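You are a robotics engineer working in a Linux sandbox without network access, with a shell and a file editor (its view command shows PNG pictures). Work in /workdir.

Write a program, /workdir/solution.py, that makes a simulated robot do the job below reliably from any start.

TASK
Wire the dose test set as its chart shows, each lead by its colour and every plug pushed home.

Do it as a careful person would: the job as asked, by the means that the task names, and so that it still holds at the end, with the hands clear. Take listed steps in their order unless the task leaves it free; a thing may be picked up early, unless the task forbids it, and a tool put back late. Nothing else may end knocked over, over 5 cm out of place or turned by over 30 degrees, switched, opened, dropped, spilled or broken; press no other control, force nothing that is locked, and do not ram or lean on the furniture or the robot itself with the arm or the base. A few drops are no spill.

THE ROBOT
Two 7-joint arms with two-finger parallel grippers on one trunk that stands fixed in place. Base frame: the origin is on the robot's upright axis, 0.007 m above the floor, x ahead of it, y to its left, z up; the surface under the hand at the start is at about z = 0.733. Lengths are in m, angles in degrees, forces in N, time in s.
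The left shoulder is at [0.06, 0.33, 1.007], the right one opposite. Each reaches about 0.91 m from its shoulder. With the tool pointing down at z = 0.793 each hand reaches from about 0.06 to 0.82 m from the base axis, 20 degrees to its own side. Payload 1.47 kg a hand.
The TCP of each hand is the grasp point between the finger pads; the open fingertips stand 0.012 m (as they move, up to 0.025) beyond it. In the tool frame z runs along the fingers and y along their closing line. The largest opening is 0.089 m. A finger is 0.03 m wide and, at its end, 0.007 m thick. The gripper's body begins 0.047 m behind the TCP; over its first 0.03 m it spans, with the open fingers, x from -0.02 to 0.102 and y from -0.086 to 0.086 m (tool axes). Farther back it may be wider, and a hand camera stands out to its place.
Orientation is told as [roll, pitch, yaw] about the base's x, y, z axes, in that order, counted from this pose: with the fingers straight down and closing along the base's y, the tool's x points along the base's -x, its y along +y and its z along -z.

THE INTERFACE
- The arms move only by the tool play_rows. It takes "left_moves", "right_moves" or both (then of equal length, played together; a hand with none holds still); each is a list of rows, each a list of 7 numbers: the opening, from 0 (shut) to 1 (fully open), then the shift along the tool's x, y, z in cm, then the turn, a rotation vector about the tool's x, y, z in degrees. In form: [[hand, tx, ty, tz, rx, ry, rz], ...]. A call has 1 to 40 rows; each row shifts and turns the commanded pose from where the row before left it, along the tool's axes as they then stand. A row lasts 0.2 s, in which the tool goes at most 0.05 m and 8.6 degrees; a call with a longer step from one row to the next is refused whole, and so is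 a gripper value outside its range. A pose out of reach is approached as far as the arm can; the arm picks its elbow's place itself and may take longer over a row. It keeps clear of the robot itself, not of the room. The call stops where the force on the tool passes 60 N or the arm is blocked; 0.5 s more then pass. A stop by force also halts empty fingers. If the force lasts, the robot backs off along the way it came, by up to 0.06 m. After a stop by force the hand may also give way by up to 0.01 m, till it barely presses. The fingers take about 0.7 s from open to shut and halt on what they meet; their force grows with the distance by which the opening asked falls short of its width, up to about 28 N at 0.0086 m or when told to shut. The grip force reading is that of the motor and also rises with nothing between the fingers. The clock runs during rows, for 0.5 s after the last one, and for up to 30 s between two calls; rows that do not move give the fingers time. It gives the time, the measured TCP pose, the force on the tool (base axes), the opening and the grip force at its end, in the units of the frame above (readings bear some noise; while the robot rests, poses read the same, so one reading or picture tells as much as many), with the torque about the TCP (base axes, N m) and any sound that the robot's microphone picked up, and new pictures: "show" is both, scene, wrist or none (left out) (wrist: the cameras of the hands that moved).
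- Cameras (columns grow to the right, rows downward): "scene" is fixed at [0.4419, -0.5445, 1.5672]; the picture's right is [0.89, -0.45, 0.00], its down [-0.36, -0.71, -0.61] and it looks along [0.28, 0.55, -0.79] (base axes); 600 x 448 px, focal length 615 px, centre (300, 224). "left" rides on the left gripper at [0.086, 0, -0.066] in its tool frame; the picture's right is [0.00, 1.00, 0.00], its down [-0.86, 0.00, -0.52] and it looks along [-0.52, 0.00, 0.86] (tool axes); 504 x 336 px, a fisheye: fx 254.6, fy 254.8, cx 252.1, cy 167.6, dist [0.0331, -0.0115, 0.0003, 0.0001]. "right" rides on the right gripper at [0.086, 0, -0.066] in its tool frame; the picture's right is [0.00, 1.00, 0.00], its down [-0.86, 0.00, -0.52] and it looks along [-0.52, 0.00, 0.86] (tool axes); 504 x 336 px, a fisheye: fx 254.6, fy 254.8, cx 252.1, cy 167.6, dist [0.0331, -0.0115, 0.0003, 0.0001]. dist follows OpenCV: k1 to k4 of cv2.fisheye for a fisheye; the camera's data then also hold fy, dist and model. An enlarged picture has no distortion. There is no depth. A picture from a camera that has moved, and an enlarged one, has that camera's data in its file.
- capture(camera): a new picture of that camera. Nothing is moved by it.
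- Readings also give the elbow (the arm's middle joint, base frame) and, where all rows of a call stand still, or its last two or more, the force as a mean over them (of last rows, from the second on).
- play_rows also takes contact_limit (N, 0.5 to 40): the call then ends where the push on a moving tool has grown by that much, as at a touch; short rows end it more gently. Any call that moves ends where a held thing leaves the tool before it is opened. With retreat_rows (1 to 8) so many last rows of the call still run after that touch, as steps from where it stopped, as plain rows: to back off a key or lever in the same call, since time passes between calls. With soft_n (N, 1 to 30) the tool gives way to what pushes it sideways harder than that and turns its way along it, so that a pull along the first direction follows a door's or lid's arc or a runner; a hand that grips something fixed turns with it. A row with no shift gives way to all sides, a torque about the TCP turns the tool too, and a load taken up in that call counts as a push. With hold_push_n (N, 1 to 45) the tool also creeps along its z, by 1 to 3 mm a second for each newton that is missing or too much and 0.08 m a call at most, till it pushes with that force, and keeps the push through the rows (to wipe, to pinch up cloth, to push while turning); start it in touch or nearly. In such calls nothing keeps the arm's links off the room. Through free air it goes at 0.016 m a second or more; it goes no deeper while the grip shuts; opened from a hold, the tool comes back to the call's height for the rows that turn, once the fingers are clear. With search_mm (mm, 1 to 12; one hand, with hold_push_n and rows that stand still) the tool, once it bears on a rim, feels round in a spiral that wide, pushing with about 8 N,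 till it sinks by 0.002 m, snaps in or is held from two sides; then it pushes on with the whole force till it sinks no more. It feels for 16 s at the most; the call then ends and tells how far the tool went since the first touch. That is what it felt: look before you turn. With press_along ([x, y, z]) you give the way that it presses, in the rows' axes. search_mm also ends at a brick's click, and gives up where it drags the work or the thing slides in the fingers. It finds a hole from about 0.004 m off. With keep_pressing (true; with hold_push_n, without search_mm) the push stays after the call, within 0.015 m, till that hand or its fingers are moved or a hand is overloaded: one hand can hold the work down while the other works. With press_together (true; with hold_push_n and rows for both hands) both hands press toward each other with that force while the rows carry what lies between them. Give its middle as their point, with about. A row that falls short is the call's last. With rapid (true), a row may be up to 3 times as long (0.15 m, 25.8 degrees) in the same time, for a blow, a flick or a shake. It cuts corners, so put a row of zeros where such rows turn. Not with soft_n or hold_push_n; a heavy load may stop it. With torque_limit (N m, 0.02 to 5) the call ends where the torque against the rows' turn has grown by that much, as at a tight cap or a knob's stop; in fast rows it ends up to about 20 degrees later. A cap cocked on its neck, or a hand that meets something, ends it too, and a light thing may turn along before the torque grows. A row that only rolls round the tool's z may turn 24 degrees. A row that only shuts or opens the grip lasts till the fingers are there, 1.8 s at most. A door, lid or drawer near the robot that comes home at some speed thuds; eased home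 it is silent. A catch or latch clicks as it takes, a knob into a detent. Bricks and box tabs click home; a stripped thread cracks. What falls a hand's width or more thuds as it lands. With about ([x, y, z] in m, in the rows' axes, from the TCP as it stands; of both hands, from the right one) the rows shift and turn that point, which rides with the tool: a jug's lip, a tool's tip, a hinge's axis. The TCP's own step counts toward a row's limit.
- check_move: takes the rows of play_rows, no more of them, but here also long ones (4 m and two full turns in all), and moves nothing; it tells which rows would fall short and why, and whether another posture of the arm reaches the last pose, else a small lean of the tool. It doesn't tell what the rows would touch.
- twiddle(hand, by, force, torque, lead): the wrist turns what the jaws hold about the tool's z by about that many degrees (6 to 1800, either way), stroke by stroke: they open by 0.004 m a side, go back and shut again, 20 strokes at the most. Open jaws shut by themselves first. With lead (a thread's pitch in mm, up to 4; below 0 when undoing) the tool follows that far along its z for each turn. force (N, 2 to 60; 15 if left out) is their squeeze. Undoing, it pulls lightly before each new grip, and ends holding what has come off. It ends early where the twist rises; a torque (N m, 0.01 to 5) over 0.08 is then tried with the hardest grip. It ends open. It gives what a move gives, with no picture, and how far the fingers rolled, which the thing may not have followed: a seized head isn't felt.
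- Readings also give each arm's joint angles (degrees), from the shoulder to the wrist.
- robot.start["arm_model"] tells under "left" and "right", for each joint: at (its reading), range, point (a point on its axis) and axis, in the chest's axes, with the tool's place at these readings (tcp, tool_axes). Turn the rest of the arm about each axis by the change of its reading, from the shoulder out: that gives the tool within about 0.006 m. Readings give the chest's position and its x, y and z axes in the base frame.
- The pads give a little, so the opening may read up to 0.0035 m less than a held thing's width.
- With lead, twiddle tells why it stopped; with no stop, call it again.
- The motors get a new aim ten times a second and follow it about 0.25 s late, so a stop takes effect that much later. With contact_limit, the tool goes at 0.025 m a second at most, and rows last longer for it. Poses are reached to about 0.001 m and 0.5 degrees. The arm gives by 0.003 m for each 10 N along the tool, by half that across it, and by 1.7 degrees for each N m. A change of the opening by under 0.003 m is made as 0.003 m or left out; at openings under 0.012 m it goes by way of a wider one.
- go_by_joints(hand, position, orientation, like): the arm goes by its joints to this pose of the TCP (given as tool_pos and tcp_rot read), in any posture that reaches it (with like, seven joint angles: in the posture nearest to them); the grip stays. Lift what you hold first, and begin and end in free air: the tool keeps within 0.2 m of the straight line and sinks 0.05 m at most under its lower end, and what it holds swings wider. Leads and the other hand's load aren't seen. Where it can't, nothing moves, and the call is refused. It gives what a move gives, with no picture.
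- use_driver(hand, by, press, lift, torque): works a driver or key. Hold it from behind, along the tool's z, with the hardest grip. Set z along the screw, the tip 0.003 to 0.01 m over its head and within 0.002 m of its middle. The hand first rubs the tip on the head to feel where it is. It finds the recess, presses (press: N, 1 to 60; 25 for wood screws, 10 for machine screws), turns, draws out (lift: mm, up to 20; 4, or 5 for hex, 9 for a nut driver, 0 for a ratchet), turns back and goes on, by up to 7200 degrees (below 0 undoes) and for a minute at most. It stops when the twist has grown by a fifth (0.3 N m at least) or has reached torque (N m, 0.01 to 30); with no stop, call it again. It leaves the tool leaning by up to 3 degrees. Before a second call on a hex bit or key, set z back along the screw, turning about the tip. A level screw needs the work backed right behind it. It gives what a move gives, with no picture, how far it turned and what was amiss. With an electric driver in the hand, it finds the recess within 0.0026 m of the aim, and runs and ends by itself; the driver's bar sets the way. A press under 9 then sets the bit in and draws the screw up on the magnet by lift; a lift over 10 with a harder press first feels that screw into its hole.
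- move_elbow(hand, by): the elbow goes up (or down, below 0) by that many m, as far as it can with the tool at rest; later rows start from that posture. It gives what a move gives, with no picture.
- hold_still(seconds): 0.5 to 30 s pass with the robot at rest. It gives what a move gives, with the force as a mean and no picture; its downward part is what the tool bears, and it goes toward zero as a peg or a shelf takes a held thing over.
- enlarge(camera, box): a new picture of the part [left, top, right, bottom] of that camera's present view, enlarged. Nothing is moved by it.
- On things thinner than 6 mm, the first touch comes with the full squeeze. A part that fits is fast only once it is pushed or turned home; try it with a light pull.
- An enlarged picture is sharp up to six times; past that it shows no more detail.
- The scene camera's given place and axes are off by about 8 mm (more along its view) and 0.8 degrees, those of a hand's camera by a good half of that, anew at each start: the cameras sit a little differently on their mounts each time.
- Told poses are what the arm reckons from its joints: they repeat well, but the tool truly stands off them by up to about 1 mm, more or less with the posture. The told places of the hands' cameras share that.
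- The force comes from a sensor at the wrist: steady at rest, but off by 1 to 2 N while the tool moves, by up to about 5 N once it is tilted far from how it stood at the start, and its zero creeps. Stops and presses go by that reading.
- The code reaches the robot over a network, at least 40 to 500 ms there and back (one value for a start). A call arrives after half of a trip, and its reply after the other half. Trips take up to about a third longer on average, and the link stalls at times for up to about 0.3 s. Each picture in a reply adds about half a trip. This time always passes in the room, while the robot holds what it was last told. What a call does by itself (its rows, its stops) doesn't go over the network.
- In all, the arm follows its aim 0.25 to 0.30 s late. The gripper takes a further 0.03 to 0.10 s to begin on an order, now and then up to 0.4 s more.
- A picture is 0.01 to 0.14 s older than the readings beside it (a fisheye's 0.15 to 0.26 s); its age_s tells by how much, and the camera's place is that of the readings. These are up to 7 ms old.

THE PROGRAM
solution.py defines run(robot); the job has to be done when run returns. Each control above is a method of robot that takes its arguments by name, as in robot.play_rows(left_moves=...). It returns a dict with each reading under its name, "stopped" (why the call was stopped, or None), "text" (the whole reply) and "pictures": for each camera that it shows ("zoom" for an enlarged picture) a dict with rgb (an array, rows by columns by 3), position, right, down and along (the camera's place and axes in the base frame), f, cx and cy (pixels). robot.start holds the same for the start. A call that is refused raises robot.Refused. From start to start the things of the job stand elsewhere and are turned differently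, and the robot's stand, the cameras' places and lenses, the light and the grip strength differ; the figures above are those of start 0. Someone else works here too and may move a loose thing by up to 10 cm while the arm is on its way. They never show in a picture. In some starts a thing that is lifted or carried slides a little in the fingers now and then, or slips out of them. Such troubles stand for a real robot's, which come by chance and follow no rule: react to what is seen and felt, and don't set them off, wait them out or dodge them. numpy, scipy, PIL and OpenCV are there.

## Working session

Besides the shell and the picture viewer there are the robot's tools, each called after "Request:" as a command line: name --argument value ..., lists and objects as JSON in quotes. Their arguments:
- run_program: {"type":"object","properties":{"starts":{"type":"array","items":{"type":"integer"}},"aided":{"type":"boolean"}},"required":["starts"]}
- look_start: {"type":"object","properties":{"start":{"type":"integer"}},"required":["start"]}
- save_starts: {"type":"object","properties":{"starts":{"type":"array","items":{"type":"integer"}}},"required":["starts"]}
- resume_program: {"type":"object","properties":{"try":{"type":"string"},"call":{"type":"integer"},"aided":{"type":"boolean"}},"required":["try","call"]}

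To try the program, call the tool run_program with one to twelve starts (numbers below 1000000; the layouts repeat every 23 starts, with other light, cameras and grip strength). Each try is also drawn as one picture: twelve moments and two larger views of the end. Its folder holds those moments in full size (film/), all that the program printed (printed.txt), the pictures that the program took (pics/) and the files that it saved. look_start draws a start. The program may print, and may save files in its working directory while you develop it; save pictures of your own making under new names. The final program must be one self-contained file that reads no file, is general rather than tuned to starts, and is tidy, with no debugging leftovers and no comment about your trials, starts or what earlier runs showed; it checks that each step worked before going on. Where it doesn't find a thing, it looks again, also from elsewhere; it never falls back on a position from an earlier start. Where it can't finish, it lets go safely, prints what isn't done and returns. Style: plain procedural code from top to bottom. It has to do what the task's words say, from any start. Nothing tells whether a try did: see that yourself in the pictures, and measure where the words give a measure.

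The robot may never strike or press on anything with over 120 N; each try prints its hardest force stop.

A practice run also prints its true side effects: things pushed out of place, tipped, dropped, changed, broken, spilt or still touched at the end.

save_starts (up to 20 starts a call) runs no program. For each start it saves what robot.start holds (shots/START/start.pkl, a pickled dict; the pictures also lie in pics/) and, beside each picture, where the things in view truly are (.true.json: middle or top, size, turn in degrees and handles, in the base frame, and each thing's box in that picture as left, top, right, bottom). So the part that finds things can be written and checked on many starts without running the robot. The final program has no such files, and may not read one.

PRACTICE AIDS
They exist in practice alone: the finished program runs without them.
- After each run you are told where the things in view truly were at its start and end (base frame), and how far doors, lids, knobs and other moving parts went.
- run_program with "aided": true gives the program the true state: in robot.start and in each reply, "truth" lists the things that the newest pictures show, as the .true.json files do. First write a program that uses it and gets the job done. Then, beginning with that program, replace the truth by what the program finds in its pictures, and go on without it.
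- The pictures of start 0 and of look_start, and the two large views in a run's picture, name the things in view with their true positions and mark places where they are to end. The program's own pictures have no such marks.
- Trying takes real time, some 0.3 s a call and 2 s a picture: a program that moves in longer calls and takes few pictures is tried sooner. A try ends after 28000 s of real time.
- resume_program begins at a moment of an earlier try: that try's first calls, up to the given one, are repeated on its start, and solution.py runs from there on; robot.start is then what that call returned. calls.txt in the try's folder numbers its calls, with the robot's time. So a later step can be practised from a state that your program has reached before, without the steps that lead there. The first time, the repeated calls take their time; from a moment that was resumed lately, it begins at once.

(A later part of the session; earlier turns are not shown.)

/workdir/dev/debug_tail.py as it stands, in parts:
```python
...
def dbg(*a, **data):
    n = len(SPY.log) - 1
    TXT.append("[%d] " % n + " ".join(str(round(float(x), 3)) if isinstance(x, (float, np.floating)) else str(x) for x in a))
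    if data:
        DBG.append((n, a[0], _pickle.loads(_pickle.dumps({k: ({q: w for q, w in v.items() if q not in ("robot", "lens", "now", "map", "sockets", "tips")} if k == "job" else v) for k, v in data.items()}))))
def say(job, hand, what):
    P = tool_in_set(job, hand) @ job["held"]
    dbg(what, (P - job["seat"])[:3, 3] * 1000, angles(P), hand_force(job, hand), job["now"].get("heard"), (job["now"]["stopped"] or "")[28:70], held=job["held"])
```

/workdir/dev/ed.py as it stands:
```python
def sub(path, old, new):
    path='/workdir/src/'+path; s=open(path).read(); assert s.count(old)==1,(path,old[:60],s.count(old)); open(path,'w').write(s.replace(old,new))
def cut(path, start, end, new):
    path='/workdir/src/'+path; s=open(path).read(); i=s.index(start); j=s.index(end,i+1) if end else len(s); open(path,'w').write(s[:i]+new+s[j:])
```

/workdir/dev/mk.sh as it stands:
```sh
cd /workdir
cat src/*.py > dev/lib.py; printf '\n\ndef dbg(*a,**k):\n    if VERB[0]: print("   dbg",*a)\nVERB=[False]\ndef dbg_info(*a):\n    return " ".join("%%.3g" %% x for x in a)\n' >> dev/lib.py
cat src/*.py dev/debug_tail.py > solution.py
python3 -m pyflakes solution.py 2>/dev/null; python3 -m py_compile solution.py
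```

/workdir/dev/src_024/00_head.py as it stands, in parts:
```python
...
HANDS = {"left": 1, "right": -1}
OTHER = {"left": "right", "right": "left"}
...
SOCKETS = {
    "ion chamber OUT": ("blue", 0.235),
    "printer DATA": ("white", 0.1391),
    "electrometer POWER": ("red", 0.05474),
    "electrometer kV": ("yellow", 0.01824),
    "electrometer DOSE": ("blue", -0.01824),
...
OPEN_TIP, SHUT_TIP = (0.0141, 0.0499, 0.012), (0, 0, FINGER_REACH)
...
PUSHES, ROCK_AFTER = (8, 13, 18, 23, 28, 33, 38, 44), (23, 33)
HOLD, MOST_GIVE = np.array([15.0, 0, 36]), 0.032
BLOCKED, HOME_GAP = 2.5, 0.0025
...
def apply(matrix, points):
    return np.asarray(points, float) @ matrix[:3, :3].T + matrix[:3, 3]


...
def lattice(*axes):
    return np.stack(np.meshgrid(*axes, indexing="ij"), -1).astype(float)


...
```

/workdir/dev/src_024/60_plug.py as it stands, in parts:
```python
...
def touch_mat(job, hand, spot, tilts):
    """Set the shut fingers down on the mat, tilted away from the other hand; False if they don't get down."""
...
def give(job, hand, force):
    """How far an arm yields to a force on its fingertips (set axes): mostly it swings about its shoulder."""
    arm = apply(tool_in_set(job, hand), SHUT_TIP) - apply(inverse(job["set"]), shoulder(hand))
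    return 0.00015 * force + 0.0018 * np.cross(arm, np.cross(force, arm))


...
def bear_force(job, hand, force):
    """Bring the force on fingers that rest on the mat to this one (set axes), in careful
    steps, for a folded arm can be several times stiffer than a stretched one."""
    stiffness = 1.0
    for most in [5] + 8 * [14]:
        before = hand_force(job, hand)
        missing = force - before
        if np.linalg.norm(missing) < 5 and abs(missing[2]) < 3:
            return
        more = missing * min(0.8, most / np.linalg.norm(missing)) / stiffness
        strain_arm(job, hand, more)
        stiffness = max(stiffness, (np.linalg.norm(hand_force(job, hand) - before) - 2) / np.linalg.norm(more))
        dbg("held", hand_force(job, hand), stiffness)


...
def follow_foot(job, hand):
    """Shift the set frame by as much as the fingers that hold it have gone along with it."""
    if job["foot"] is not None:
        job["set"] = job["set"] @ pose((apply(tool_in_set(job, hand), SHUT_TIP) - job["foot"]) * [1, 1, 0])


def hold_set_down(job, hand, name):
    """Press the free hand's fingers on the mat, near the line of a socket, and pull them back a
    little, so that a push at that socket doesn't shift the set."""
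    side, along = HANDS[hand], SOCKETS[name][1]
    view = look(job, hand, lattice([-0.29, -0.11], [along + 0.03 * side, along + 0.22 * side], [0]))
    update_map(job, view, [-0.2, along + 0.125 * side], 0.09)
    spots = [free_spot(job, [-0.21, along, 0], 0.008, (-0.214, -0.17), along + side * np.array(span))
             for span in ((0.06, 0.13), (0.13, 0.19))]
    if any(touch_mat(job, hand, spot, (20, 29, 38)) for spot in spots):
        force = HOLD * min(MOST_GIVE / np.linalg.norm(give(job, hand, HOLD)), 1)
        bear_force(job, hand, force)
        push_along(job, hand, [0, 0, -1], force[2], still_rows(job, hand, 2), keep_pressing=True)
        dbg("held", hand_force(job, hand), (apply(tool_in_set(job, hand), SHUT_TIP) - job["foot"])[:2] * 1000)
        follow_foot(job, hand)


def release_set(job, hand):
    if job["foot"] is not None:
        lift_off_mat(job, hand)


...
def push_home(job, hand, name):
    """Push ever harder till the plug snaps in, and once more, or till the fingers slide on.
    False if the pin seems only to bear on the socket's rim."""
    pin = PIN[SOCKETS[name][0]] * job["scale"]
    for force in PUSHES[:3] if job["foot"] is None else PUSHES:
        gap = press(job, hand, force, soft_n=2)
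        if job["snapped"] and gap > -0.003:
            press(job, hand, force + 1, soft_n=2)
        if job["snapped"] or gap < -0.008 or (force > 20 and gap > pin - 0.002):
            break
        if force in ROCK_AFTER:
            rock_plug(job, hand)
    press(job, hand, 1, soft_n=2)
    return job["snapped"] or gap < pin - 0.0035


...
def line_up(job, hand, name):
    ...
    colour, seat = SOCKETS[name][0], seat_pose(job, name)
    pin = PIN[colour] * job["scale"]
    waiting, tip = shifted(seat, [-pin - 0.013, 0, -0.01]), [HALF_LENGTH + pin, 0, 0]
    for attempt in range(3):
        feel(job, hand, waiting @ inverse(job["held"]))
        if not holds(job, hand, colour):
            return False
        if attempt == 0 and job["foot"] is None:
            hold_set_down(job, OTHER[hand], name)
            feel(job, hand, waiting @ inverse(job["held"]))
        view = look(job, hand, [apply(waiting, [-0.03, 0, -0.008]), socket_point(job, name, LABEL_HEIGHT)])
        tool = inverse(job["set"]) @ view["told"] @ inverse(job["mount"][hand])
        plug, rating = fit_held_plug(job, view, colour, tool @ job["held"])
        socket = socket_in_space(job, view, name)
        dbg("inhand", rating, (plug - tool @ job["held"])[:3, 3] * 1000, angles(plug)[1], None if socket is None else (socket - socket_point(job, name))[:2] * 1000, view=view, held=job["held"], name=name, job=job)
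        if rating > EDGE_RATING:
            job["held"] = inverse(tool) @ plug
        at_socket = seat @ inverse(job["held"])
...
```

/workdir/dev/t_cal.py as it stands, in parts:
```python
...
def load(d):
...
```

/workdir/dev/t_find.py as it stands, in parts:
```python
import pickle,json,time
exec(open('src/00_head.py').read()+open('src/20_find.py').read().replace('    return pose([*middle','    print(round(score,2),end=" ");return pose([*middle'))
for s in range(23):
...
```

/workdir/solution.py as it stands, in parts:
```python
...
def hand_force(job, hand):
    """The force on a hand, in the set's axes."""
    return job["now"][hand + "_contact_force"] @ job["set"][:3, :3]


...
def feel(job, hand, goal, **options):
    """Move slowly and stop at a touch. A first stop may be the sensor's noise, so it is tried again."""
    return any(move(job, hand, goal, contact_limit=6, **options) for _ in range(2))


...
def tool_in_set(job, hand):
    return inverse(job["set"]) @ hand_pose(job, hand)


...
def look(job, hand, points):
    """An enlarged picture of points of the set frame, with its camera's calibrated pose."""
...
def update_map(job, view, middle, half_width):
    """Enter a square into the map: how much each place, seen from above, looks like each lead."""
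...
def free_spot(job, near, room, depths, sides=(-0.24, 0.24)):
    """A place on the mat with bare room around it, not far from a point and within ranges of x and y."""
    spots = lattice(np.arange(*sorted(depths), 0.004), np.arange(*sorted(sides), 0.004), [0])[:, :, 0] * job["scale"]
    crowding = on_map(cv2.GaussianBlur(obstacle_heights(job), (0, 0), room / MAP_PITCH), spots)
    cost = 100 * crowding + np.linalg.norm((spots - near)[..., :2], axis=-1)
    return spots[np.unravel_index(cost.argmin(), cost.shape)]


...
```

```bash
cd /workdir && cat src/50_grasp.py
```

```text
# ---------------------------------------------------------------- choosing a grasp

def obstacle_heights(job):
    """A map of how high the leads stand: cords are thin, plugs and their pins are higher."""
    disc = cv2.getStructuringElement(cv2.MORPH_ELLIPSE, (10, 10))
    bulk = cv2.morphologyEx(job["map"], cv2.MORPH_OPEN, disc).max(-1)
    heights = 0.0045 * job["map"].max(-1) ** 2 + 0.009 * bulk ** 2
    for name, plug in job["loose"].items():
        colour = SOCKETS[name][0]
        along, across, _ = np.moveaxis(apply(inverse(plug), lattice(*MAP_AXES, [0])[:, :, 0]), -1, 0)
        heights[(along > HALF_LENGTH) & (along < HALF_LENGTH + PIN[colour]) & (abs(across) < HOLE[colour][0])] = 0.009
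    return heights


def hand_points(opening):
    outline = np.array(HAND_OUTLINE) + [0, opening / 2, 0]
    outline = np.r_[outline, (outline[1:] + outline[:-1]) / 2]
    camera = lattice([0.069, 0.103], [-0.017, 0.017], [-0.083, -0.049]).reshape(-1, 3)
    return np.concatenate([outline * [x, y, 1] for x in (1, -1) for y in (1, -1)] + [camera])


def hits_set(job, points):
    """Whether any point (set frame) comes near the boxes or a plug that is already in."""
    x, y, z = points.T / job["scale"]
    hit = (np.abs(y) < MAT_HALF) & (x > -0.003) & (z < BOX_HEIGHT + np.where(x > 0.012, 0.018, 0.004))
    for name in job["entered"]:
        hit |= (x > -0.05) & (np.abs(y - SOCKETS[name][1]) < 0.013) & (z < SOCKET_HEIGHT + 0.011)
    return hit.any()


def grip_pose(lean, roll, opening, height):
    """A hand with its fingers just behind a plug's face and their lowest corner at a height (plug frame)."""
    tool = pose(roll=roll) @ tool_pose([0, 0, 0], 0, lean)
    outer = opening / 2 + FINGER_THICKNESS
    corners = apply(tool, lattice([-FINGER_HALF, FINGER_HALF], [-outer, outer], [FINGER_REACH]).reshape(-1, 3))
    rise = height - corners[:, 2].min()
    return shifted(tool, [HALF_LENGTH - 0.0055 - corners[:, 0].max(), -rise * np.tan(np.radians(roll)), rise])


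def seat_pose(job, name):
    return pose(socket_point(job, name) - [HALF_LENGTH * job["scale"], 0, 0])


def possible_grasps(job, heights, thing, half_width, rolls, least_hold):
    """The ways in which a hand can get its fingers round a lying plug or cord, each with a cost."""
    grasps = []
    strip = lattice(np.arange(-0.023, 0.012, 0.001), np.arange(-0.025, 0.0255, 0.001), [0])[:, :, 0]
    around = on_map(heights, apply(thing, strip)) * (np.abs(strip[..., 1]) > half_width + 0.002)
    choices = lattice([2, 8, 14, 22, 30], np.union1d(rolls, np.negative(rolls)), [0.004, 0.002], [0, 0.004])
    for lean, roll, gap, clearance in choices.reshape(-1, 4):
        opening = 2 * (half_width + gap)
        grip = grip_pose(lean, roll, opening, clearance - thing[2, 3])
        edge = apply(grip, lattice(np.linspace(FINGER_HALF, -FINGER_HALF, 16), [0], [FINGER_REACH])[:, 0, 0])
        hold = np.clip(0.45 - edge[:, 2] / min(half_width, 0.0056), 0, 1).mean()
        tool = thing @ grip
        if hold < least_hold or hits_set(job, apply(tool, hand_points(opening))):
            continue
        sole = thing[2, 3] + np.interp(strip[..., 0], edge[:, 0], edge[:, 2])
        sole = sole + strip[..., 1] * np.tan(np.radians(roll)) + 0.0007
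        under = np.abs(strip[..., 1]) < opening / 2 + FINGER_THICKNESS + 0.0005
        crowding = np.sum(np.maximum(around - sole, 0) ** 2 * under) / 0.0005
        cost = crowding + 0.4 / hold + abs(lean - 8) / 100 + abs(roll) / 20 + 0.3 * (gap < 0.003) + 50 * clearance
        for hand in HANDS:
            needed = stretch(hand, job["set"] @ tool)
            if needed < 1:
                grasps.append({"cost": cost + 0.3 * needed + 8 * max(needed - 0.94, 0), "hand": hand,
                               "tool": tool, "grip": grip, "opening": opening})
                grasps[-1]["info"] = dbg_info(lean, roll, gap * 1000, clearance * 1000, hold, crowding, needed)
    return grasps


def cheapest(plans):
    return min(plans, key=lambda plan: plan["cost"], default={"cost": np.inf})


def plan_plug(job, name, plug):
    """The best firm grasp of a plug; "serves" tells whether that hand can also put it into the socket."""
    colour = SOCKETS[name][0]
    rolls = (0, 4) if colour == "white" else (0, 4, 7)
    plans = possible_grasps(job, obstacle_heights(job), plug, HALF_WIDTH[colour] * job["scale"], rolls, 0.5)
    plans = [plan for plan in plans if plan["cost"] < BLOCKED]
    for plan in plans:
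        hand, at_socket = plan["hand"], seat_pose(job, name) @ plan["grip"]
        needed = stretch(hand, job["set"] @ shifted(at_socket, [0.02, 0, 0]))
        turn = abs(heading(hand, plan["tool"]) - heading(hand, at_socket))
        plan["serves"] = needed < 1 and HANDS[hand] * SOCKETS[name][1] > -0.1
        plan["cost"] += (8 * max(needed - 0.94, 0) if plan["serves"] else 1.5) + turn / 400 + (turn > 200)
    return cheapest(plans)


def free_spot(job, near, room, depths, sides=(-0.24, 0.24)):
    """A place on the mat with bare room around it, not far from a point and within ranges of x and y."""
    spots = lattice(np.arange(*sorted(depths), 0.004), np.arange(*sorted(sides), 0.004), [0])[:, :, 0] * job["scale"]
    crowding = on_map(cv2.GaussianBlur(obstacle_heights(job), (0, 0), room / MAP_PITCH), spots)
    cost = 100 * crowding + np.linalg.norm((spots - near)[..., :2], axis=-1)
    return spots[np.unravel_index(cost.argmin(), cost.shape)]


def parking_spot(job, name):
    return pose(free_spot(job, [-0.12, 0.6 * SOCKETS[name][1], 0], 0.014, (-0.19, -0.09)))


# ---------------------------------------------------------------- taking and laying down

def hover(job, places, back):
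    """Take open hands high over the mat, at places along the row and so far back from the boxes."""
    for hand in places:
        set_opening(job, hand, FULL_OPENING, wait=False)
    return move_hands(job, {hand: [job["set"] @ tool_pose([-back, along, SURVEY_HEIGHT])]
                            for hand, along in places.items()})


def look_over(job, places):
    """Look over the mat with hands at places along the row, and renew the map; False if the set is lost."""
    for farther in (0, 0, 0.036, -0.024):
        hover(job, places, SURVEY_BACK + farther)
        views = [look(job, hand, lattice([-0.3, 0.07], [along - 0.2, along + 0.2], [0]))
                 for hand, along in places.items()]
        dbg("survey" if len(places) > 1 else "side", views=views, job=job)
        if follow_set(job, views):
            for view, along in zip(views, places.values()):
                update_map(job, view, [-0.16, 1.2 * along], 0.185)
            return True
    return False


def look_closely(job, hand, thing):
    """Renew the map around a lying thing from right above it."""
    yaw = HANDS[hand] * np.clip(HANDS[hand] * heading(hand, thing @ TOOL_DOWN), -15, 280)
    stances = [pose([*thing[:2, 3], 0], way) @ tool_pose([0.025 - 0.0015 * lean, 0, HOVER_HEIGHT], 0, lean)
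               for way in (yaw, 0) for lean in (0, 10, 20, 30)]
    travel(job, hand, min(stances, key=lambda stance: max(stretch(hand, job["set"] @ stance), 0.97)))
    view = look(job, hand, apply(thing, lattice([-0.06, 0.06], [-0.06, 0.06], [0])))
    dbg("close", view=view, thing=thing, job=job)
    update_map(job, view, thing[:2, 3], 0.06)


def rise_clear(job, hand):
    """Take an empty hand up out of the cords' reach. If one holds it, slacken it and shake it off."""
    for turn in (25, -25, 50, -50):
        start = aim_in_set(job, hand)
        if feel(job, hand, shifted(start, [0, 0, max(CLEAR_HEIGHT - start[2, 3], 0)])):
            return
        caught = aim_in_set(job, hand)
        dbg("HOOKED", caught[:3, 3] * 1000, hand_force(job, hand))
        slack = np.clip([-0.07 - caught[0, 3], -0.3 * caught[1, 3], 0.12 - caught[2, 3]], -0.04, [0.04, 0.04, 0])
        feel(job, hand, shifted(caught, slack))
        set_opening(job, hand, FULL_OPENING if turn > 0 else 0.02)
        feel(job, hand, aim_in_set(job, hand) @ pose(yaw=-HANDS[hand] * turn))


def let_go(job, hand):
    """Open the fingers a little and draw them out the way they came."""
    if job["grip"][hand] == 0:
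        set_opening(job, hand, hand_opening(job, hand) + 0.009)
    start = aim_in_set(job, hand)
    feel(job, hand, shifted(start, -0.025 * start[:3, 2]))
    rise_clear(job, hand)


def lower_fingers(job, plan):
    """Lower the open fingers round a lying thing; False if they don't get down."""
    hand, tool = plan["hand"], plan["tool"]
    up = np.cross(tool[:3, 1], np.cross([0, 0, 1], tool[:3, 1]))
    above = shifted(tool, 0.018 * up)
    set_opening(job, hand, plan["opening"], wait=False)
    if travel(job, hand, shifted(above, [0, 0, HOVER_HEIGHT - 0.015 - above[2, 3]])) and feel(job, hand, above):
        settle(job, hand, SHUT_TIP, apply(above, SHUT_TIP))
        feel(job, hand, aim_in_set(job, hand, -0.0185 * up), step=0.003)
    early = (tool_in_set(job, hand) - tool)[2, 3]
    dbg("down", early * 1000, hand_force(job, hand)[2], bool(job["now"]["stopped"]))
    return early < 0.003 or apply(tool_in_set(job, hand), SHUT_TIP)[2] < 0.007


def take(job, plan, plug):
    """Grip a plug, if the fingers get down to it, and note how it should sit in the hand."""
    hand = plan["hand"]
    if lower_fingers(job, plan):
        set_opening(job, hand, 0)
        held = inverse(tool_in_set(job, hand)) @ plug
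        job["held"] = pose(held[:3, 3] * [1, 0, 1], 0, np.degrees(np.arctan2(-held[2, 0], held[0, 0])))
        dbg("closed", hand_opening(job, hand) * 1000, hand_force(job, hand)[2])


def grips_something(job, hand):
    return job["grip"][hand] == 0 and hand_opening(job, hand) > 0.001


def spans(job, hand, half_width):
    return -0.0013 < hand_opening(job, hand) - 2 * half_width * job["scale"] < 0.0018


def holds(job, hand, colour):
    return spans(job, hand, HALF_WIDTH[colour])


def carry(job, hand, goal):
    """Lift the held plug over the other leads and bring it above a goal; False if it is lost or caught."""
    start = aim_in_set(job, hand) @ job["held"]
    path = [shifted(start, [0, 0, max(0.03 - start[2, 3], 0)])]
    path += [shifted(end, [min(-0.09 - end[0, 3], 0), 0, rise])
             for end, rise in ((start, CARRY_HEIGHT - start[2, 3]), (goal, CARRY_HEIGHT))]
    arrived = move(job, hand, *[plug @ inverse(job["held"]) for plug in path], contact_limit=8)
    dbg("carried", arrived, job["now"]["stopped"], hand_opening(job, hand), hand_force(job, hand))
    return arrived


def lay_down(job, hand, spot):
    """Put the plug on the mat if it is still held, at the spot if it gets there."""
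    if grips_something(job, hand):
        carry(job, hand, spot)
        plug = tool_in_set(job, hand) @ job["held"]
        feel(job, hand, aim_in_set(job, hand, [0, 0, LYING_HEIGHT + 0.001 - plug[2, 3]]))


def pass_plug(job, giver, roll, grip):
    """Let the other hand take the held plug with a grip (plug frame) that is rolled about the plug's
    axis against the present one; False if the plug stays with the giver."""
    taker, back = OTHER[giver], pose([0, 0, -0.04])
    tool = tool_in_set(job, giver) @ job["held"] @ pose(roll=roll) @ grip
    set_opening(job, taker, 0.03, wait=False)
    if move(job, taker, shifted(tool @ back, [0, 0.12 * HANDS[taker], 0]), tool @ back) and feel(job, taker, tool):
        settle(job, taker, SHUT_TIP, apply(tool, SHUT_TIP))
        set_opening(job, taker, 0)
    dbg("PASS", taker, hand_opening(job, taker) * 1000, hand_force(job, taker), job["now"]["stopped"])
    passed = 0.008 < hand_opening(job, taker) < 0.02
    free, job["held"] = (giver, inverse(grip)) if passed else (taker, job["held"])
    set_opening(job, free, 0.03)
    feel(job, free, aim_in_set(job, free) @ back)
    move(job, free, aim_in_set(job, free, [0, 0.12 * HANDS[free], 0]))
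    return passed


def turn_flat(job, hand):
    """A flat plug that its cord's twist has stood on its narrow side won't stay down flat. Take it
    farther back, let the other hand give it a quarter turn in the air, and take it again."""
    side, helper = HANDS[hand], OTHER[hand]
    standing = aim_in_set(job, hand, [0, 0, LYING_HEIGHT - HALF_HEIGHT["white"]]) @ job["held"]
    by_front = tool_pose([0.005, 0, 0], 180, 40) @ pose([FINGER_HALF, 0, -FINGER_REACH])
    on_mat, by_back = [shifted(grip_pose(22, 0, 0.02, height), [-0.008, 0, 0]) for height in (-0.006, -0.013)]
    set_opening(job, hand, 0.02)
    feel(job, hand, shifted(standing, [0, 0, 0.003]) @ on_mat)
    feel(job, hand, standing @ on_mat)
    set_opening(job, hand, 0)
    job["held"] = inverse(on_mat)
    spot = pose([-0.18, -0.07 * side - job["set"][1, 3], 0], -15 * side - angles(job["set"])[0])
    held_out = spot @ pose([0, 0, 0.125], 0, -15)
    if carry(job, hand, spot) and feel(job, hand, held_out @ on_mat) and pass_plug(job, hand, 0, by_front):
        feel(job, helper, held_out @ pose(roll=90 * side) @ by_front)
        if not pass_plug(job, helper, -90 * side, by_back):
            lay_down(job, helper, spot)
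            let_go(job, helper)
    move_hands(job, {helper: [rest_pose(job, helper)]})


def cord_grasps(job, heights, colour, near):
    """Ways to pinch a lead's cord, the cheaper the nearer they are to a point."""
    layer, plans = job["map"][..., COLOURS.index(colour)], []
    cord = np.array([map_point(*place) for place in np.argwhere((layer > 0.7) & (heights < 0.006))]).reshape(-1, 3)
    cord = cord[np.linalg.norm(cord - near, axis=1) > 0.03]
    for point in cord[np.argsort(np.linalg.norm(cord - near, axis=1))[40:500:30]]:
        piece = cord[np.linalg.norm(cord - point, axis=1) < 0.012]
        way = np.linalg.svd(piece - piece.mean(0), full_matrices=False)[2][0]
        middle = pose([*piece.mean(0)[:2], 2 * CORD_RADIUS], np.degrees(np.arctan2(way[1], way[0])))
        plans += [dict(plan, cost=plan["cost"] + 20 * np.linalg.norm(point - near), toward=point)
                  for plan in grasps_around(job, heights, middle, 2 * CORD_RADIUS, 4, 0.6)]
    return plans


def grasps_around(job, heights, middle, half_width, most_roll, least_hold):
    """Grasps with the fingers' middle at a pose, the hand facing either way."""
    things = [middle @ pose(yaw=turn) @ pose([0.0055, 0, 0]) for turn in (0, 180)]
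    return [plan for thing in things
            for plan in possible_grasps(job, heights, thing, half_width, range(0, most_roll + 1, 4), least_hold)]


def snag_cost(job, colour, plan):
    """A cost for a pinch that may catch another cord, lying or hanging from its socket, or that failed before."""
    pad = lattice(np.linspace(-1, 1, 9) * FINGER_HALF, np.linspace(-0.5, 0.5, 9) * plan["opening"], [FINGER_REACH])
    others = np.delete(on_map(job["map"], apply(plan["tool"], pad[:, :, 0])), COLOURS.index(colour), -1)
    tip = apply(plan["tool"], SHUT_TIP)
    hanging = tip[0] > -0.11 and any(abs(tip - socket_point(job, name))[1] < 0.022 for name in job["entered"])
    failures = sum(np.linalg.norm(tip - failed) < 0.025 for failed in job["snags"])
    return 10 * others.max(-1).mean() + 3 * hanging + 2 * failures


def draw_clear(job, colour, plug, by_cord):
    """Bring a plug that can't be gripped well where it lies to a free place, by whatever part can be had."""
    heights, middle = obstacle_heights(job), plug[:3, 3]
    plans = cord_grasps(job, heights, colour, middle)
    body, sleeve, long_pin = (0, HALF_WIDTH[colour], 8, 0.35), (-0.032, 0.004, 28, 0.9), (0.033, 0.004, 28, 0.7)
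    for along, half_width, most_roll, least_hold in [body, sleeve] + [long_pin] * (PIN[colour] > 0.02):
        part = plug @ pose([along, 0, 0])
        plans += [dict(plan, cost=plan["cost"] + 2 * by_cord, toward=middle)
                  for plan in grasps_around(job, heights, part, half_width * job["scale"], most_roll, least_hold)]
    plan = cheapest(dict(plan, cost=plan["cost"] + snag_cost(job, colour, plan)) for plan in plans)
    dbg("draw", colour, plan["cost"], plan.get("hand"), plan.get("info"), apply(inverse(plug), apply(plan.get("tool", plug), [0, 0, 0.02]))[:2] * 1000)
    if plan["cost"] == np.inf:
        return
    hand = plan["hand"]
    job["snags"].append(apply(plan["tool"], SHUT_TIP))
    if lower_fingers(job, plan):
        set_opening(job, hand, 0)
    if grips_something(job, hand):
        near = middle + np.clip(plan["toward"] - middle, -0.04, 0.04)
        spot = free_spot(job, near, 0.012, (-0.19, -0.077)) + [0, 0, LYING_HEIGHT + 0.002]
        turn = np.clip(np.clip(angles(plug)[0], -80, 80) - angles(plug)[0], -45, 45)
        goals = [pose(spot, share * turn) @ aim_in_set(job, hand, -middle) for share in (1, 0.5, 0)]
        goal = next((goal for goal in goals if stretch(hand, job["set"] @ goal) < 1
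                     and not hits_set(job, apply(goal, hand_points(plan["opening"])))), goals[-1])
        path = [shifted(end, [0, 0, 0.012]) for end in (aim_in_set(job, hand), goal)]
        dbg("shift", (spot - middle)[:2] * 1000, hand_opening(job, hand) * 1000)
        if move(job, hand, *path, goal, contact_limit=5):
            job["mistaken"][colour].clear()
            job["snags"].pop()
        if job["now"]["stopped"]: dbg("DRAWSTOP", job["now"]["stopped"][:60])  # dbg
    let_go(job, hand)
```

```bash
cd /workdir && cat dev/summ.py dev/stops.py dev/calls.py dev/mkres.py; ls runs | tail -30
```

```text
import sys,re,glob
full='-v' in sys.argv
for d in sorted([a for a in sys.argv[1:] if a[0]!='-'],key=lambda a:(a[:8],int(re.findall(r'\d+',a)[1]))):
    gaps={}; out=[]; line=''; bad=False
    def flush():
        global line,bad
        if line: out.append('\n'+line if bad or full else ' '+short)
        line=''; bad=False
    for l in open(d+'/debug.txt'):
        l=l.rstrip(); m=re.match(r'\[(\d+)\] (\S+) ?(.*)',l)
        if not m:
            flush(); out.append((' ' if l.startswith('real') else '\n')+l); continue
        n,k,r=m.groups(); r=re.sub(r'\s+',' ',r).replace('[ ','[').replace(' ]',']').replace('electrometer ','').replace(' OUT','').replace('ion chamber','ion').replace('printer DATA','prn').replace('kV sensor','sens').replace('battery','bat')
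        r=re.sub(r'(\d\.\d\d)\d+',r'\1',r); w=r.split()
        if k in('blue','red','yellow','white','survey','side','close','plans','SHORT'): continue
        if k=='track':
            v=[abs(float(x)) for x in re.search(r'\[(.*)\]',r).group(1).split()]
            if max(v)>3.6: line+=' |TRACK '+r; bad=True
        elif k=='calibrated': flush(); line=short='cal(%s)'%' '.join(w[:4])
        elif k=='plug': flush(); line=f'[{n}] '+r; short=w[0]; bad=True; odd=False
        elif k=='down': line+=' |dn '+r[:-4]
        elif k=='closed': line+=' |cl '+r
        elif k=='felt': line=short=short+' felt'+r
        elif k=='brace':
            line+=' |br '+r
            if float(w[-1])>6: odd=True
        elif k=='held': line=re.sub(r' F\[[^|]*$','',line)+' F'+r
        elif k=='carried':
            if not r.startswith('True'): line+=' |CARRY '+r[:80]; odd=True
        elif k=='inhand':
            line+=' |ih '+r
            if 'None' in r or float(w[0])<0.75: odd=True
        elif k in('aligned','contact','search','push','rock'):
            b=re.findall(r'\[(.*?)\]',r); p=b[0].split(); a=b[1].split()
            line+=' |'+(k[0] if k!='push' else w[0])+':'+p[0]+('*' if 'snap' in r else '')+('(%s)'%','.join(p[1:]) if k in('search','aligned') or w[0]=='1' else '')
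            if 'snap' in r: short+='*'+(w[0] if k=='push' else k[0])
            if k=='search' or line.count('|a:')>1: odd=True
        elif k=='gap':
            gaps[w[0]]='%.1f'%float(w[2])
            if float(w[2])>2.0 or float(w[-1])<0.7 or w[1]=='False': line+=' |GAP '+r; bad=True
        elif k=='seated': line+=' => '+r; bad=odd or 'False' in r or 'TRACK' in line
        else: line+=' |'+k.upper()+' '+r; odd=bad=True
    flush()
    print('==',d[5:],''.join(out),'gaps',*gaps.values())
import pickle, sys
for r in sys.argv[1:]:
    log, _ = pickle.load(open(r + "/log.pkl", "rb"))
    for i, (n, kw, rep) in enumerate(log):
        s = rep.get("stopped") or ""
        if "passed its limit" in s or "blocked" in s:
            h = "left" if "left hand" in s else "right"
            print(r, i, {k: (len(v) if k.endswith("moves") else v) for k, v in kw.items() if k != "press_along"}, s[11:80], rep[h + "_joint angles"])
import pickle,sys,numpy as np
np.set_printoptions(precision=1,suppress=True,linewidth=200)
log,D=pickle.load(open(sys.argv[1]+'/log.pkl','rb'))
for i in range(int(sys.argv[2]),min(int(sys.argv[3])+1,len(log))):
    n,k,r=log[i]
    hs=[h for h in('left','right') if h+'_moves' in k]
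    s=[t for t in r.get('truth',[]) if t['name']=='dose test set']
    print(i,n,r.get('time'),{a:(len(b) if 'moves' in a else b) for a,b in k.items() if a not in('press_along','box')},*[(r[h+'_tool_pos'],r[h+'_tcp_rot'],r[h+'_contact_force'],r[h+'_opening']) for h in hs],(r.get('stopped') or '')[:75],r.get('heard') or '',s and (s[0]['centre'],s[0]['yaw']))
# mkres.py run call [extra-code-file]: solution.py that resumes wire_set with the job stored at that survey
import pickle,sys,base64,zlib,subprocess,numpy as np
subprocess.run(['sh','dev/mk.sh'])
log,D=pickle.load(open('runs/'+sys.argv[1]+'/log.pkl','rb'))
job=[x['job'] for n,t,x in D if n==int(sys.argv[2]) and 'job' in x][0]
job['posture']=job.get('posture') or {h:log[0][2][h+'_joint angles'] for h in('left','right')}
blob=base64.b85encode(zlib.compress(pickle.dumps(job))).decode()
extra=open(sys.argv[3]).read() if len(sys.argv)>3 else '    wire_set(job)\n'
open('solution.py','a').write('''
def _run(robot):
    import base64, zlib
    job = {"foot": None, "snapped": False, "snags": []}
    job.update(_pickle.loads(zlib.decompress(base64.b85decode(%r))))
    job.update(robot=robot, now=robot.hold_still(seconds=0.5), at_rest=True, map=np.zeros((len(MAP_AXES[0]), len(MAP_AXES[1]), len(COLOURS)), np.float32))
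    job.setdefault("place", job["set"])
    job["lens"] = {hand: as_view(robot.capture(camera=hand)["pictures"][hand]) for hand in HANDS}
'''%blob+extra+'''    print("not done:", [name for name in SOCKETS if not is_home(job, name)])
''')
print(job.keys())
018_start32
018_start35
018_start37
018_start7
019_start46
019_start47
019_start49
019_start51
019_start52
019_start61
019_start62
019_start63
019_start64
019_start66
019_start67
019_start68
020_start64
021_start68
022_start52
023_start64
024_start115
024_start117
024_start118
024_start119
024_start121
024_start130
024_start132
024_start133
024_start134
024_start137
```

```bash
cd /workdir && python3 dev/stops.py runs/024_start* ; python3 dev/summ.py runs/024_start130 -v | cut -c1-420; cat dev/why.py
```

```text
runs/024_start130 192 {'left_moves': 6, 'hold_push_n': 13.0, 'soft_n': 2} row 6 (right hand): the force on the tool passed its limit at 72 N (t [-66.4, 12.2, 89.1, 165.0, 22.8, -3.8, -144.4]
runs/024_start130 193 {'left_moves': 6, 'hold_push_n': 1.0, 'soft_n': 2} row 2 (right hand): the force on the tool passed its limit at 62 N (t [-66.6, 11.9, 89.6, 164.7, 22.7, -3.5, -144.2]
runs/024_start130 346 {'left_moves': 2, 'contact_limit': 6} row 2 (right hand): the force on the tool passed its limit at 68 N (t [131.1, -10.1, -104.7, 164.4, 4.9, -5.9, -122.5]
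runs/024_start134 241 {'left_moves': 2} row 1 (right hand): the force on the tool passed its limit at 71 N (t [24.4, 16.6, 14.5, 143.0, 47.8, -2.8, -144.0]
== 024_start130 
cal(23 16 8 0.15) felt[-0.7 -0.6]
[58] DOSE 0.87 [-53.2 -180.7] -74.5 1.17 right 8 7 4 0 0.86 0 0.59 |dn 0.71 2.6 F |cl 14.1 2.4 |br [-208.4 43.1] -20.0 1.20 F[13.1 2.8 35.2] [-0.4 -0.4] |ih 0.97 [-0.2 -0.1 0.3] 0.23 [0.9 0.4] |a:-33.5(0.4,-0.3) |8:-16.6 |13:-10.5 |18:-4.8 |23:3.2* |1:3.3(-0.7,-0.1) => True True
[108] PRINT 0.88 [-140.8 -187.5] -101.5 0.81 right 8 0 4 0 0.99 0 0.53 |dn 1.09 3.8 F |cl 17.9 6.2 |br [-212.5 5.4] -20.0 1.36 F[13. 1.8 34.3] [-0.3 -0.7] |ih 1.09 [0.4 0.5 0.4] 0.33 [1.1 1.] |a:-12.3(0.5,0.1) |8:-3.7 |13:0.7* |14:1.3 |1:1.4(-0.1,0.2) => True True
[158] kV 0.86 [-206.6 189.3] 137.0 0.92 left 8 0 4 0 0.99 0 0.60 |dn 0.89 2.6 F |cl 13.6 4.1 |br [-200.1 -45.1] 20.0 1.63 F[10.8 -1.5 29.7] [-0.3 0.4] |ih 1.21 [-0.2 -0. -0.1] -0.04 [1.3 0.7] |a:-17.5(0.2,0.2) |8:1.9 |13:9.3* |1:6.8(-0.2,0.3) => True True |MENDED right [63.3, -44.0, -33.9] |TRACK 12 [5.1 0.6 -0.1] 0.20
[213] sens 0.87 [-206.6 -186.3] -64.5 0.67 right 8 0 4 0 0.99 0 0.38 |dn 0.99 3.0 F |cl 13.6 5.7 |br [-216.6 -81.6] -20.0 1.27 F[10.8 2.6 30.7] [-0.4 -0.6] |ih 1.14 [0. 0.2 0.5] 0.95 [2.2 0.4] |a:-17.6(-0.1,0.1) |8:-2.9 |13:0.1 |18:2.1* |19:2.3 |1:2.3(-0.,-0.1) => True True
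[265] bat 0.87 [-78.1 -207.9] -74.5 0.76 right 8 0 4 0 0.99 0 0.59 |dn 0.99 2.7 F |cl 13.6 3.2 |br [-208.4 -180.5] -20.0 1.63 F[9.2 2.9 24.7] [-0.5 -0.6] |ih 1.15 [-0.3 0.1 -0.] -0.93 [2.9 0.8] |a:-12.4(0.4,0.2) |8:-3. |13:1.6* |14:1.9 |1:1.9(-0.4,-0.2) => True True |MENDED right [63.2, -44.2, -33.8]
[318] POWER 0.87 [-119.7 115.9] 78.5 1.12 left 2 0 4 4 0.89 0 0.72 |dn 0.13 1.8 F |cl 14.1 1.4 |br [-208.4 -7.5] 20.0 1.46 F[8.2 -1.1 28.8] [0.3 0.7] |ih 1.12 [-0.3 0.1 -0.] -0.49 [3. 0.1] |a:-12.6(0.5,0.1) |8:-0.6 |13:4.* |1:4.(-1.2,-0.1) => True True |TRACK 12 [4. -1.3 -0.] 0.25
[375] ion 0.86 [-50.8 235.7] 38.5 0.69 left 8 0 4 0 0.99 0 0.67 |dn 0.99 3.4 F |cl 13.6 2.2 |br [-208.4 178.4] 20.0 1.83 F[11.9 -1.3 34.9] [-1. 0.5] |ih 1.01 [0. 0. 0.] 0.71 [2.4 -0.5] |a:-33.(-0.3,-0.8) |8:-8.3 |13:-2.2 |18:2.1* |19:2.3 |1:2.5(0.2,-0.4) => True True
[433] prn 0.88 [-152. 219.] 96.0 0.82 left 8 0 4 0 0.99 0 0.61 |dn 0.69 3.0 F |cl 17.6 1.9 |br [-208.4 79.5] 20.0 1.34 F[12.4 -2.3 34.9] [-1.2 0.1] |ih 1.01 [0.5 0.3 -0.] -0.04 [3.4 -0.5] |a:-12.2(-0.3,-0.3) |8:-2.6 |13:1.8* |14:2.8 |1:2.8(0.2,-0.1) => True True real 2041 cpu 71 gaps 0.8 -0.2 0.2 0.6 0.4 0.4 0.6 0.2
import pickle,sys,numpy as np,re
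for a in sys.argv[1:]:
    d,rng=a.split(':'); lo,hi=(rng.split('-')*2)[:2]
    log,D=pickle.load(open('runs/'+d+'/log.pkl','rb'))
    print('--',a)
    for i in range(int(lo),int(hi)+1):
        n,k,r=log[i]
        if n in('enlarge','capture'): continue
        t=r['text']; t=' '.join(l for l in t.split('\n') if not re.match(r'(time|left_|right_|chest)',l))
        print(i,n[:5],[x for x in k if 'moves' in x],k.get('hold_push_n',''),*[(h[0],np.round(r[h+'_tool_pos'],3).tolist(),r[h+'_tcp_rot']) for h in('left','right') if h+'_tool_pos' in r],t[:330])
```

```bash
cd /workdir && grep -H -A2 "SLID_BACK\|plug back" runs/*/debug.txt | cut -c1-200 | head -50; cat src/30_cal.py | sed -n '/def follow_set/,$p'
```

```text
runs/018_start10/debug.txt:[271] plug back [-21.    1.3   0. ]
runs/018_start10/debug.txt-[275] brace [-200.8    0. ] 0.0 0.176
runs/018_start10/debug.txt:[277] SLID_BACK [ 5.9 -1.1 20.3] [-18.1  -1.9]
runs/018_start10/debug.txt-[286] survey
runs/018_start10/debug.txt-[286] track 12 [ 0.4 -0.1  0.1] 0.651
--
runs/019_start64/debug.txt:[603] plug back [ 19.5 -10.5   0. ]
runs/019_start64/debug.txt-[607] brace [-201.6    0. ] 0.0 0.183
runs/019_start64/debug.txt:[609] SLID_BACK [-9.3  2.9 19.1] [17.3 -8.2]
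runs/019_start64/debug.txt-[618] survey
runs/019_start64/debug.txt-[618] track 12 [-0.7  4.5  1.3] 0.297
--
runs/019_start64/debug.txt:[654] plug back [ 37.5 -23.3   0. ]
runs/019_start64/debug.txt-[658] brace [-201.6    0. ] 0.0 -0.317
runs/019_start64/debug.txt:[660] SLID_BACK [-12.5   8.9  21.2] [ 31.9 -20.4]
runs/019_start64/debug.txt-[669] survey
runs/019_start64/debug.txt-[669] track 12 [-1.1  3.5  1. ] 0.315
def follow_set(job, views):
    """Make sure of the set's pose. If it doesn't show there, search for it anew and give False.
    Where someone has moved it, that is its place from now on."""
    if track_set(job, views):
        return True
    wide = [as_view(job["robot"].capture(camera=view["hand"])["pictures"][view["hand"]]) for view in views]
    wide = [dict(whole, camera=whole["told"] @ job["skew"][view["hand"]]) for whole, view in zip(wide, views)]
    found = search_set(wide, job["set"][2, 3], job["scale"])
    dbg("SEARCHED", found is not None and (found[:3, 3] * 1000, angles(found)[0]), views=wide, job=job)
    if found is not None:
        drift = inverse(job["set"]) @ job["place"]
        job["set"] = found
        track_set(job, views, 0.03)
        if np.linalg.norm((job["set"] @ drift - job["place"])[:3, 3]) > 0.04:
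            job["place"] = job["set"] @ drift
    return False
```

```bash
cd /workdir && cat > dev/drift.py <<'E'
import pickle,sys,numpy as np
for r in sys.argv[1:]:
    log,_=pickle.load(open(r+'/log.pkl','rb'))
    c=[(t['centre'],t['yaw']) for n,k,rep in log for t in rep.get('truth',[]) if t['name']=='dose test set']
    if c:
        d=np.array([x[0] for x in c])-c[0][0]
        s=int(r.split('start')[1])
        print(r,'layout',s%23,'end %.1f max %.1f yaw %.1f'%(1000*np.linalg.norm(d[-1]),1000*np.linalg.norm(d,axis=1).max(),c[-1][1]-c[0][1]))
E
python3 dev/drift.py runs/017* runs/018* runs/019* runs/024*
```

```text
runs/017_start0 layout 0 end 0.0 max 0.0 yaw 0.0
runs/018_start10 layout 10 end 14.9 max 23.0 yaw 0.0
runs/018_start11 layout 11 end 12.0 max 13.0 yaw -1.0
runs/018_start13 layout 13 end 0.0 max 0.0 yaw 0.0
runs/018_start31 layout 8 end 1.0 max 1.0 yaw 0.0
runs/018_start32 layout 9 end 0.0 max 1.0 yaw 0.0
runs/018_start35 layout 12 end 1.0 max 1.0 yaw 0.0
runs/018_start37 layout 14 end 2.0 max 2.0 yaw 0.0
runs/018_start7 layout 7 end 1.0 max 1.0 yaw 0.0
runs/019_start46 layout 0 end 0.0 max 0.0 yaw 0.0
runs/019_start47 layout 1 end 0.0 max 0.0 yaw 0.0
runs/019_start49 layout 3 end 1.0 max 1.0 yaw 0.0
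runs/019_start51 layout 5 end 1.0 max 1.0 yaw 0.0
runs/019_start52 layout 6 end 1.0 max 1.0 yaw 0.0
runs/019_start61 layout 15 end 0.0 max 0.0 yaw 0.0
runs/019_start62 layout 16 end 0.0 max 0.0 yaw 0.0
runs/019_start63 layout 17 end 0.0 max 1.4 yaw 0.0
runs/019_start64 layout 18 end 10.0 max 40.0 yaw 11.0
runs/019_start66 layout 20 end 0.0 max 1.0 yaw 0.0
runs/019_start67 layout 21 end 0.0 max 0.0 yaw 0.0
runs/019_start68 layout 22 end 0.0 max 0.0 yaw 0.0
runs/024_start115 layout 0 end 0.0 max 0.0 yaw 0.0
runs/024_start117 layout 2 end 1.0 max 1.0 yaw 0.0
runs/024_start118 layout 3 end 0.0 max 1.0 yaw 0.0
runs/024_start119 layout 4 end 1.0 max 1.0 yaw 0.0
runs/024_start121 layout 6 end 0.0 max 0.0 yaw 0.0
runs/024_start130 layout 15 end 0.0 max 0.0 yaw 0.0
runs/024_start132 layout 17 end 1.0 max 1.0 yaw 0.0
runs/024_start133 layout 18 end 3.2 max 3.6 yaw -1.0
runs/024_start134 layout 19 end 1.0 max 2.0 yaw 0.0
runs/024_start137 layout 22 end 0.0 max 0.0 yaw 0.0
```

```bash
cd /workdir && cat > /tmp/e.py <<'E'
import sys; sys.path.insert(0,'dev')
from ed import *
sub('00_head.py','np.array([15.0, 0, 36]), 0.032','np.array([12.0, 0, 36]), 0.032')
sub('60_plug.py','if np.linalg.norm(missing) < 5 and abs(missing[2]) < 3:','if np.linalg.norm(missing) < 4:')
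cut('60_plug.py','def hold_set_down','def release_set','''def place_foot(job, hand, name):
    """Set the free hand's fingers on the mat, near the line of a socket, ready to hold the set."""
    side, along = HANDS[hand], SOCKETS[name][1]
    view = look(job, hand, lattice([-0.29, -0.11], [along + 0.03 * side, along + 0.22 * side], [0]))
    update_map(job, view, [-0.2, along + 0.125 * side], 0.09)
    for span in (0.06, 0.13), (0.13, 0.19):
        spot = free_spot(job, [-0.21, along, 0], 0.008, (-0.214, -0.17), along + side * np.array(span))
        if touch_mat(job, hand, spot, (20, 29, 38)):
            return


def hold_set_down(job, hand):
    """Press the fingers that rest on the mat down and pull them back a little, so that a push at a socket
    doesn't shift the set. Any stopped move slackens this hold."""
    force = HOLD * min(MOST_GIVE / np.linalg.norm(give(job, hand, HOLD)), 1)
    if job["foot"] is not None and hand_force(job, hand)[2] < 0.7 * force[2]:
        bear_force(job, hand, force)
        dbg("held", hand_force(job, hand), (apply(tool_in_set(job, hand), SHUT_TIP) - job["foot"])[:2] * 1000)
        job["foot"] = apply(tool_in_set(job, hand), SHUT_TIP)


''')
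sub('60_plug.py','''    for force in PUSHES[:3] if job["foot"] is None else PUSHES:
        gap =''','''    for force in PUSHES[:3] if job["foot"] is None else PUSHES:
        hold_set_down(job, OTHER[hand])
        gap =''')
sub('60_plug.py','''            hold_set_down(job, OTHER[hand], name)
            feel(''','''            place_foot(job, OTHER[hand], name)
            feel(''')
sub('60_plug.py','''            hold_set_down(job, OTHER[hand], name)
            push_home''','''            place_foot(job, OTHER[hand], name)
            push_home''')
sub('60_plug.py','''contact_limit=5)
        if attempt > 0''','''contact_limit=5)
        follow_foot(job, OTHER[hand])
        hold_set_down(job, OTHER[hand])
        if attempt > 0''')
E
python3 /tmp/e.py; sed -i 's|hand_force(job, hand), job\["now"\].get("heard")|hand_force(job, hand), hand_force(job, OTHER[hand]), job["now"].get("heard")|' dev/debug_tail.py; sh dev/mk.sh; grep -n "hold_set_down\|place_foot\|keep_pressing" solution.py; cat dev/ed.py
```

```text
1195:def place_foot(job, hand, name):
1206:def hold_set_down(job, hand):
1288:        hold_set_down(job, OTHER[hand])
1319:            place_foot(job, OTHER[hand], name)
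1353:        hold_set_down(job, OTHER[hand])
1379:            place_foot(job, OTHER[hand], name)
def sub(path, old, new):
    path='/workdir/src/'+path; s=open(path).read(); assert s.count(old)==1,(path,old[:60],s.count(old)); open(path,'w').write(s.replace(old,new))
def cut(path, start, end, new):
    path='/workdir/src/'+path; s=open(path).read(); i=s.index(start); j=s.index(end,i+1) if end else len(s); open(path,'w').write(s[:i]+new+s[j:])
```

```bash
cd /workdir && grep -H " held " runs/024*/debug.txt | grep -E "\] \[.*\]$" | python3 -c "
import sys,re,numpy as np
for l in sys.stdin:
    b=re.findall(r'\[(.*?)\]',l); d=np.array(b[2].split(),float)
    if np.linalg.norm(d)>1.8: print(l.strip())
"; python3 dev/calls.py runs/024_start133 84 104 | cut -c1-260
```

```text
runs/024_start115/debug.txt:[81] held [10.9  1.7 36.4] [-2.2 -0.8]
runs/024_start115/debug.txt:[134] held [10.1 -1.4 36.6] [-2.7  0.7]
runs/024_start115/debug.txt:[186] held [10.1  1.2 35.5] [-5.6 -1.5]
runs/024_start115/debug.txt:[240] held [ 8.6 -1.8 37.2] [-3.   0.1]
runs/024_start115/debug.txt:[341] held [ 7.8  1.9 27.1] [-3.5 -2.9]
runs/024_start115/debug.txt:[400] held [10.1 -1.8 34.8] [-4.5  1.4]
runs/024_start115/debug.txt:[453] held [ 9.5  2.5 33. ] [-2.4 -1.6]
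runs/024_start133/debug.txt:[505] held [ 8.7 -5.3 32.1] [-4.9 -1.9]
84 play_rows 197.5 {'right_moves': 19, 'contact_limit': 8} ([0.5873, -0.017, 0.887], [0.0, -8.4, -9.5], [0.1, 0.1, -0.2], 0.014)   ([0.616, -0.003, 0.791], -99.0)
85 play_rows 200.1 {'left_moves': 9} ([0.5438, 0.1734, 1.0633], [-0.1, 0.1, -9.5], [-0.2, -0.1, -0.9], 0.0885)   ([0.616, -0.003, 0.791], -99.0)
86 hold_still 201.4 {'seconds': 0.5}   ([0.616, -0.003, 0.791], -99.0)
87 enlarge None {'camera': 'left'}   ([0.616, -0.003, 0.791], -99.0)
88 play_rows 204.1 {'right_moves': 2, 'contact_limit': 6} ([0.6158, -0.0209, 0.8868], [-0.3, -8.0, -9.5], [-0.1, 0.1, -0.4], 0.014)   ([0.616, -0.003, 0.791], -99.0)
89 play_rows 208.5 {'right_moves': 4, 'contact_limit': 6} ([0.6186, -0.0217, 0.8022], [-0.3, -8.0, -9.5], [0.2, 0.1, 0.1], 0.014)   ([0.616, -0.003, 0.791], -99.0)
90 hold_still 209.8 {'seconds': 0.5}   ([0.616, -0.003, 0.791], -99.0)
91 enlarge None {'camera': 'left'}   ([0.616, -0.003, 0.791], -99.0)
92 play_rows 213.0 {'left_moves': 9} ([0.4918, 0.0847, 0.8475], [-19.9, 0.0, 30.7], [0.3, 0.7, -0.7], 0.0)   ([0.616, -0.003, 0.791], -99.0)
93 play_rows 216.4 {'left_moves': 3, 'contact_limit': 6} ([0.489, 0.073, 0.7909], [-19.9, 0.0, 30.7], [-0.1, 0.7, -0.8], 0.0)   ([0.616, -0.003, 0.791], -99.0)
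94 play_rows 220.1 {'left_moves': 15, 'contact_limit': 6} ([0.4897, 0.0707, 0.7743], [-19.9, 0.0, 30.7], [0.0, 0.4, -0.5], 0.0) stopped in row 15 (left hand): the force on the tool changed by as much as   ([0.616, -0.003, 0.791], -99.0)
95 play_rows 221.7 {'left_moves': 5, 'contact_limit': 6} ([0.4897, 0.0708, 0.7742], [-19.9, 0.0, 30.7], [-0.5, 0.6, 0.2], 0.0) stopped in row 4 (left hand): the force on the tool changed by as much as w  ([0.616, -0.003, 0.791], -99.0)
96 play_rows 222.9 {'left_moves': 2} ([0.4896, 0.0709, 0.7742], [-20.1, -0.1, 30.7], [-0.2, 0.5, 3.9], 0.0)   ([0.616, -0.003, 0.791], -99.0)
97 play_rows 224.4 {'left_moves': 3} ([0.4893, 0.0712, 0.7742], [-21.1, -0.4, 30.7], [0.8, 1.9, 16.9], 0.0)   ([0.616, -0.003, 0.791], -99.0)
98 play_rows 225.8 {'left_moves': 3} ([0.4891, 0.0717, 0.7743], [-21.8, -0.5, 30.8], [1.0, 2.8, 30.8], 0.0)   ([0.616, -0.003, 0.791], -99.0)
99 play_rows 227.1 {'left_moves': 2} ([0.4888, 0.0718, 0.7743], [-22.3, -0.9, 30.9], [4.1, 3.2, 37.5], 0.0)   ([0.616, -0.003, 0.791], -99.0)
100 play_rows 228.3 {'left_moves': 2} ([0.4886, 0.0719, 0.7743], [-22.6, -1.0, 31.0], [6.4, 1.8, 39.5], 0.0)   ([0.616, -0.003, 0.791], -99.0)
101 play_rows 229.6 {'left_moves': 2} ([0.4888, 0.0717, 0.7741], [-22.8, -1.2, 31.2], [8.6, 0.3, 38.1], 0.0)   ([0.616, -0.003, 0.791], -99.0)
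102 play_rows 230.8 {'left_moves': 2} ([0.4887, 0.0718, 0.7742], [-22.8, -1.3, 31.3], [10.0, 0.4, 37.5], 0.0)   ([0.616, -0.003, 0.791], -99.0)
103 play_rows 232.1 {'left_moves': 2} ([0.4886, 0.0718, 0.7742], [-23.0, -1.4, 31.4], [12.5, -0.6, 36.1], 0.0)   ([0.615, -0.003, 0.791], -99.0)
104 play_rows 233.3 {'left_moves': 2, 'hold_push_n': 36.0, 'keep_pressing': True} ([0.4885, 0.0718, 0.7742], [-23.0, -1.4, 31.5], [12.4, -0.7, 36.2], 0.0)   ([0.615, -0.003, 0.791], -99.0)
```

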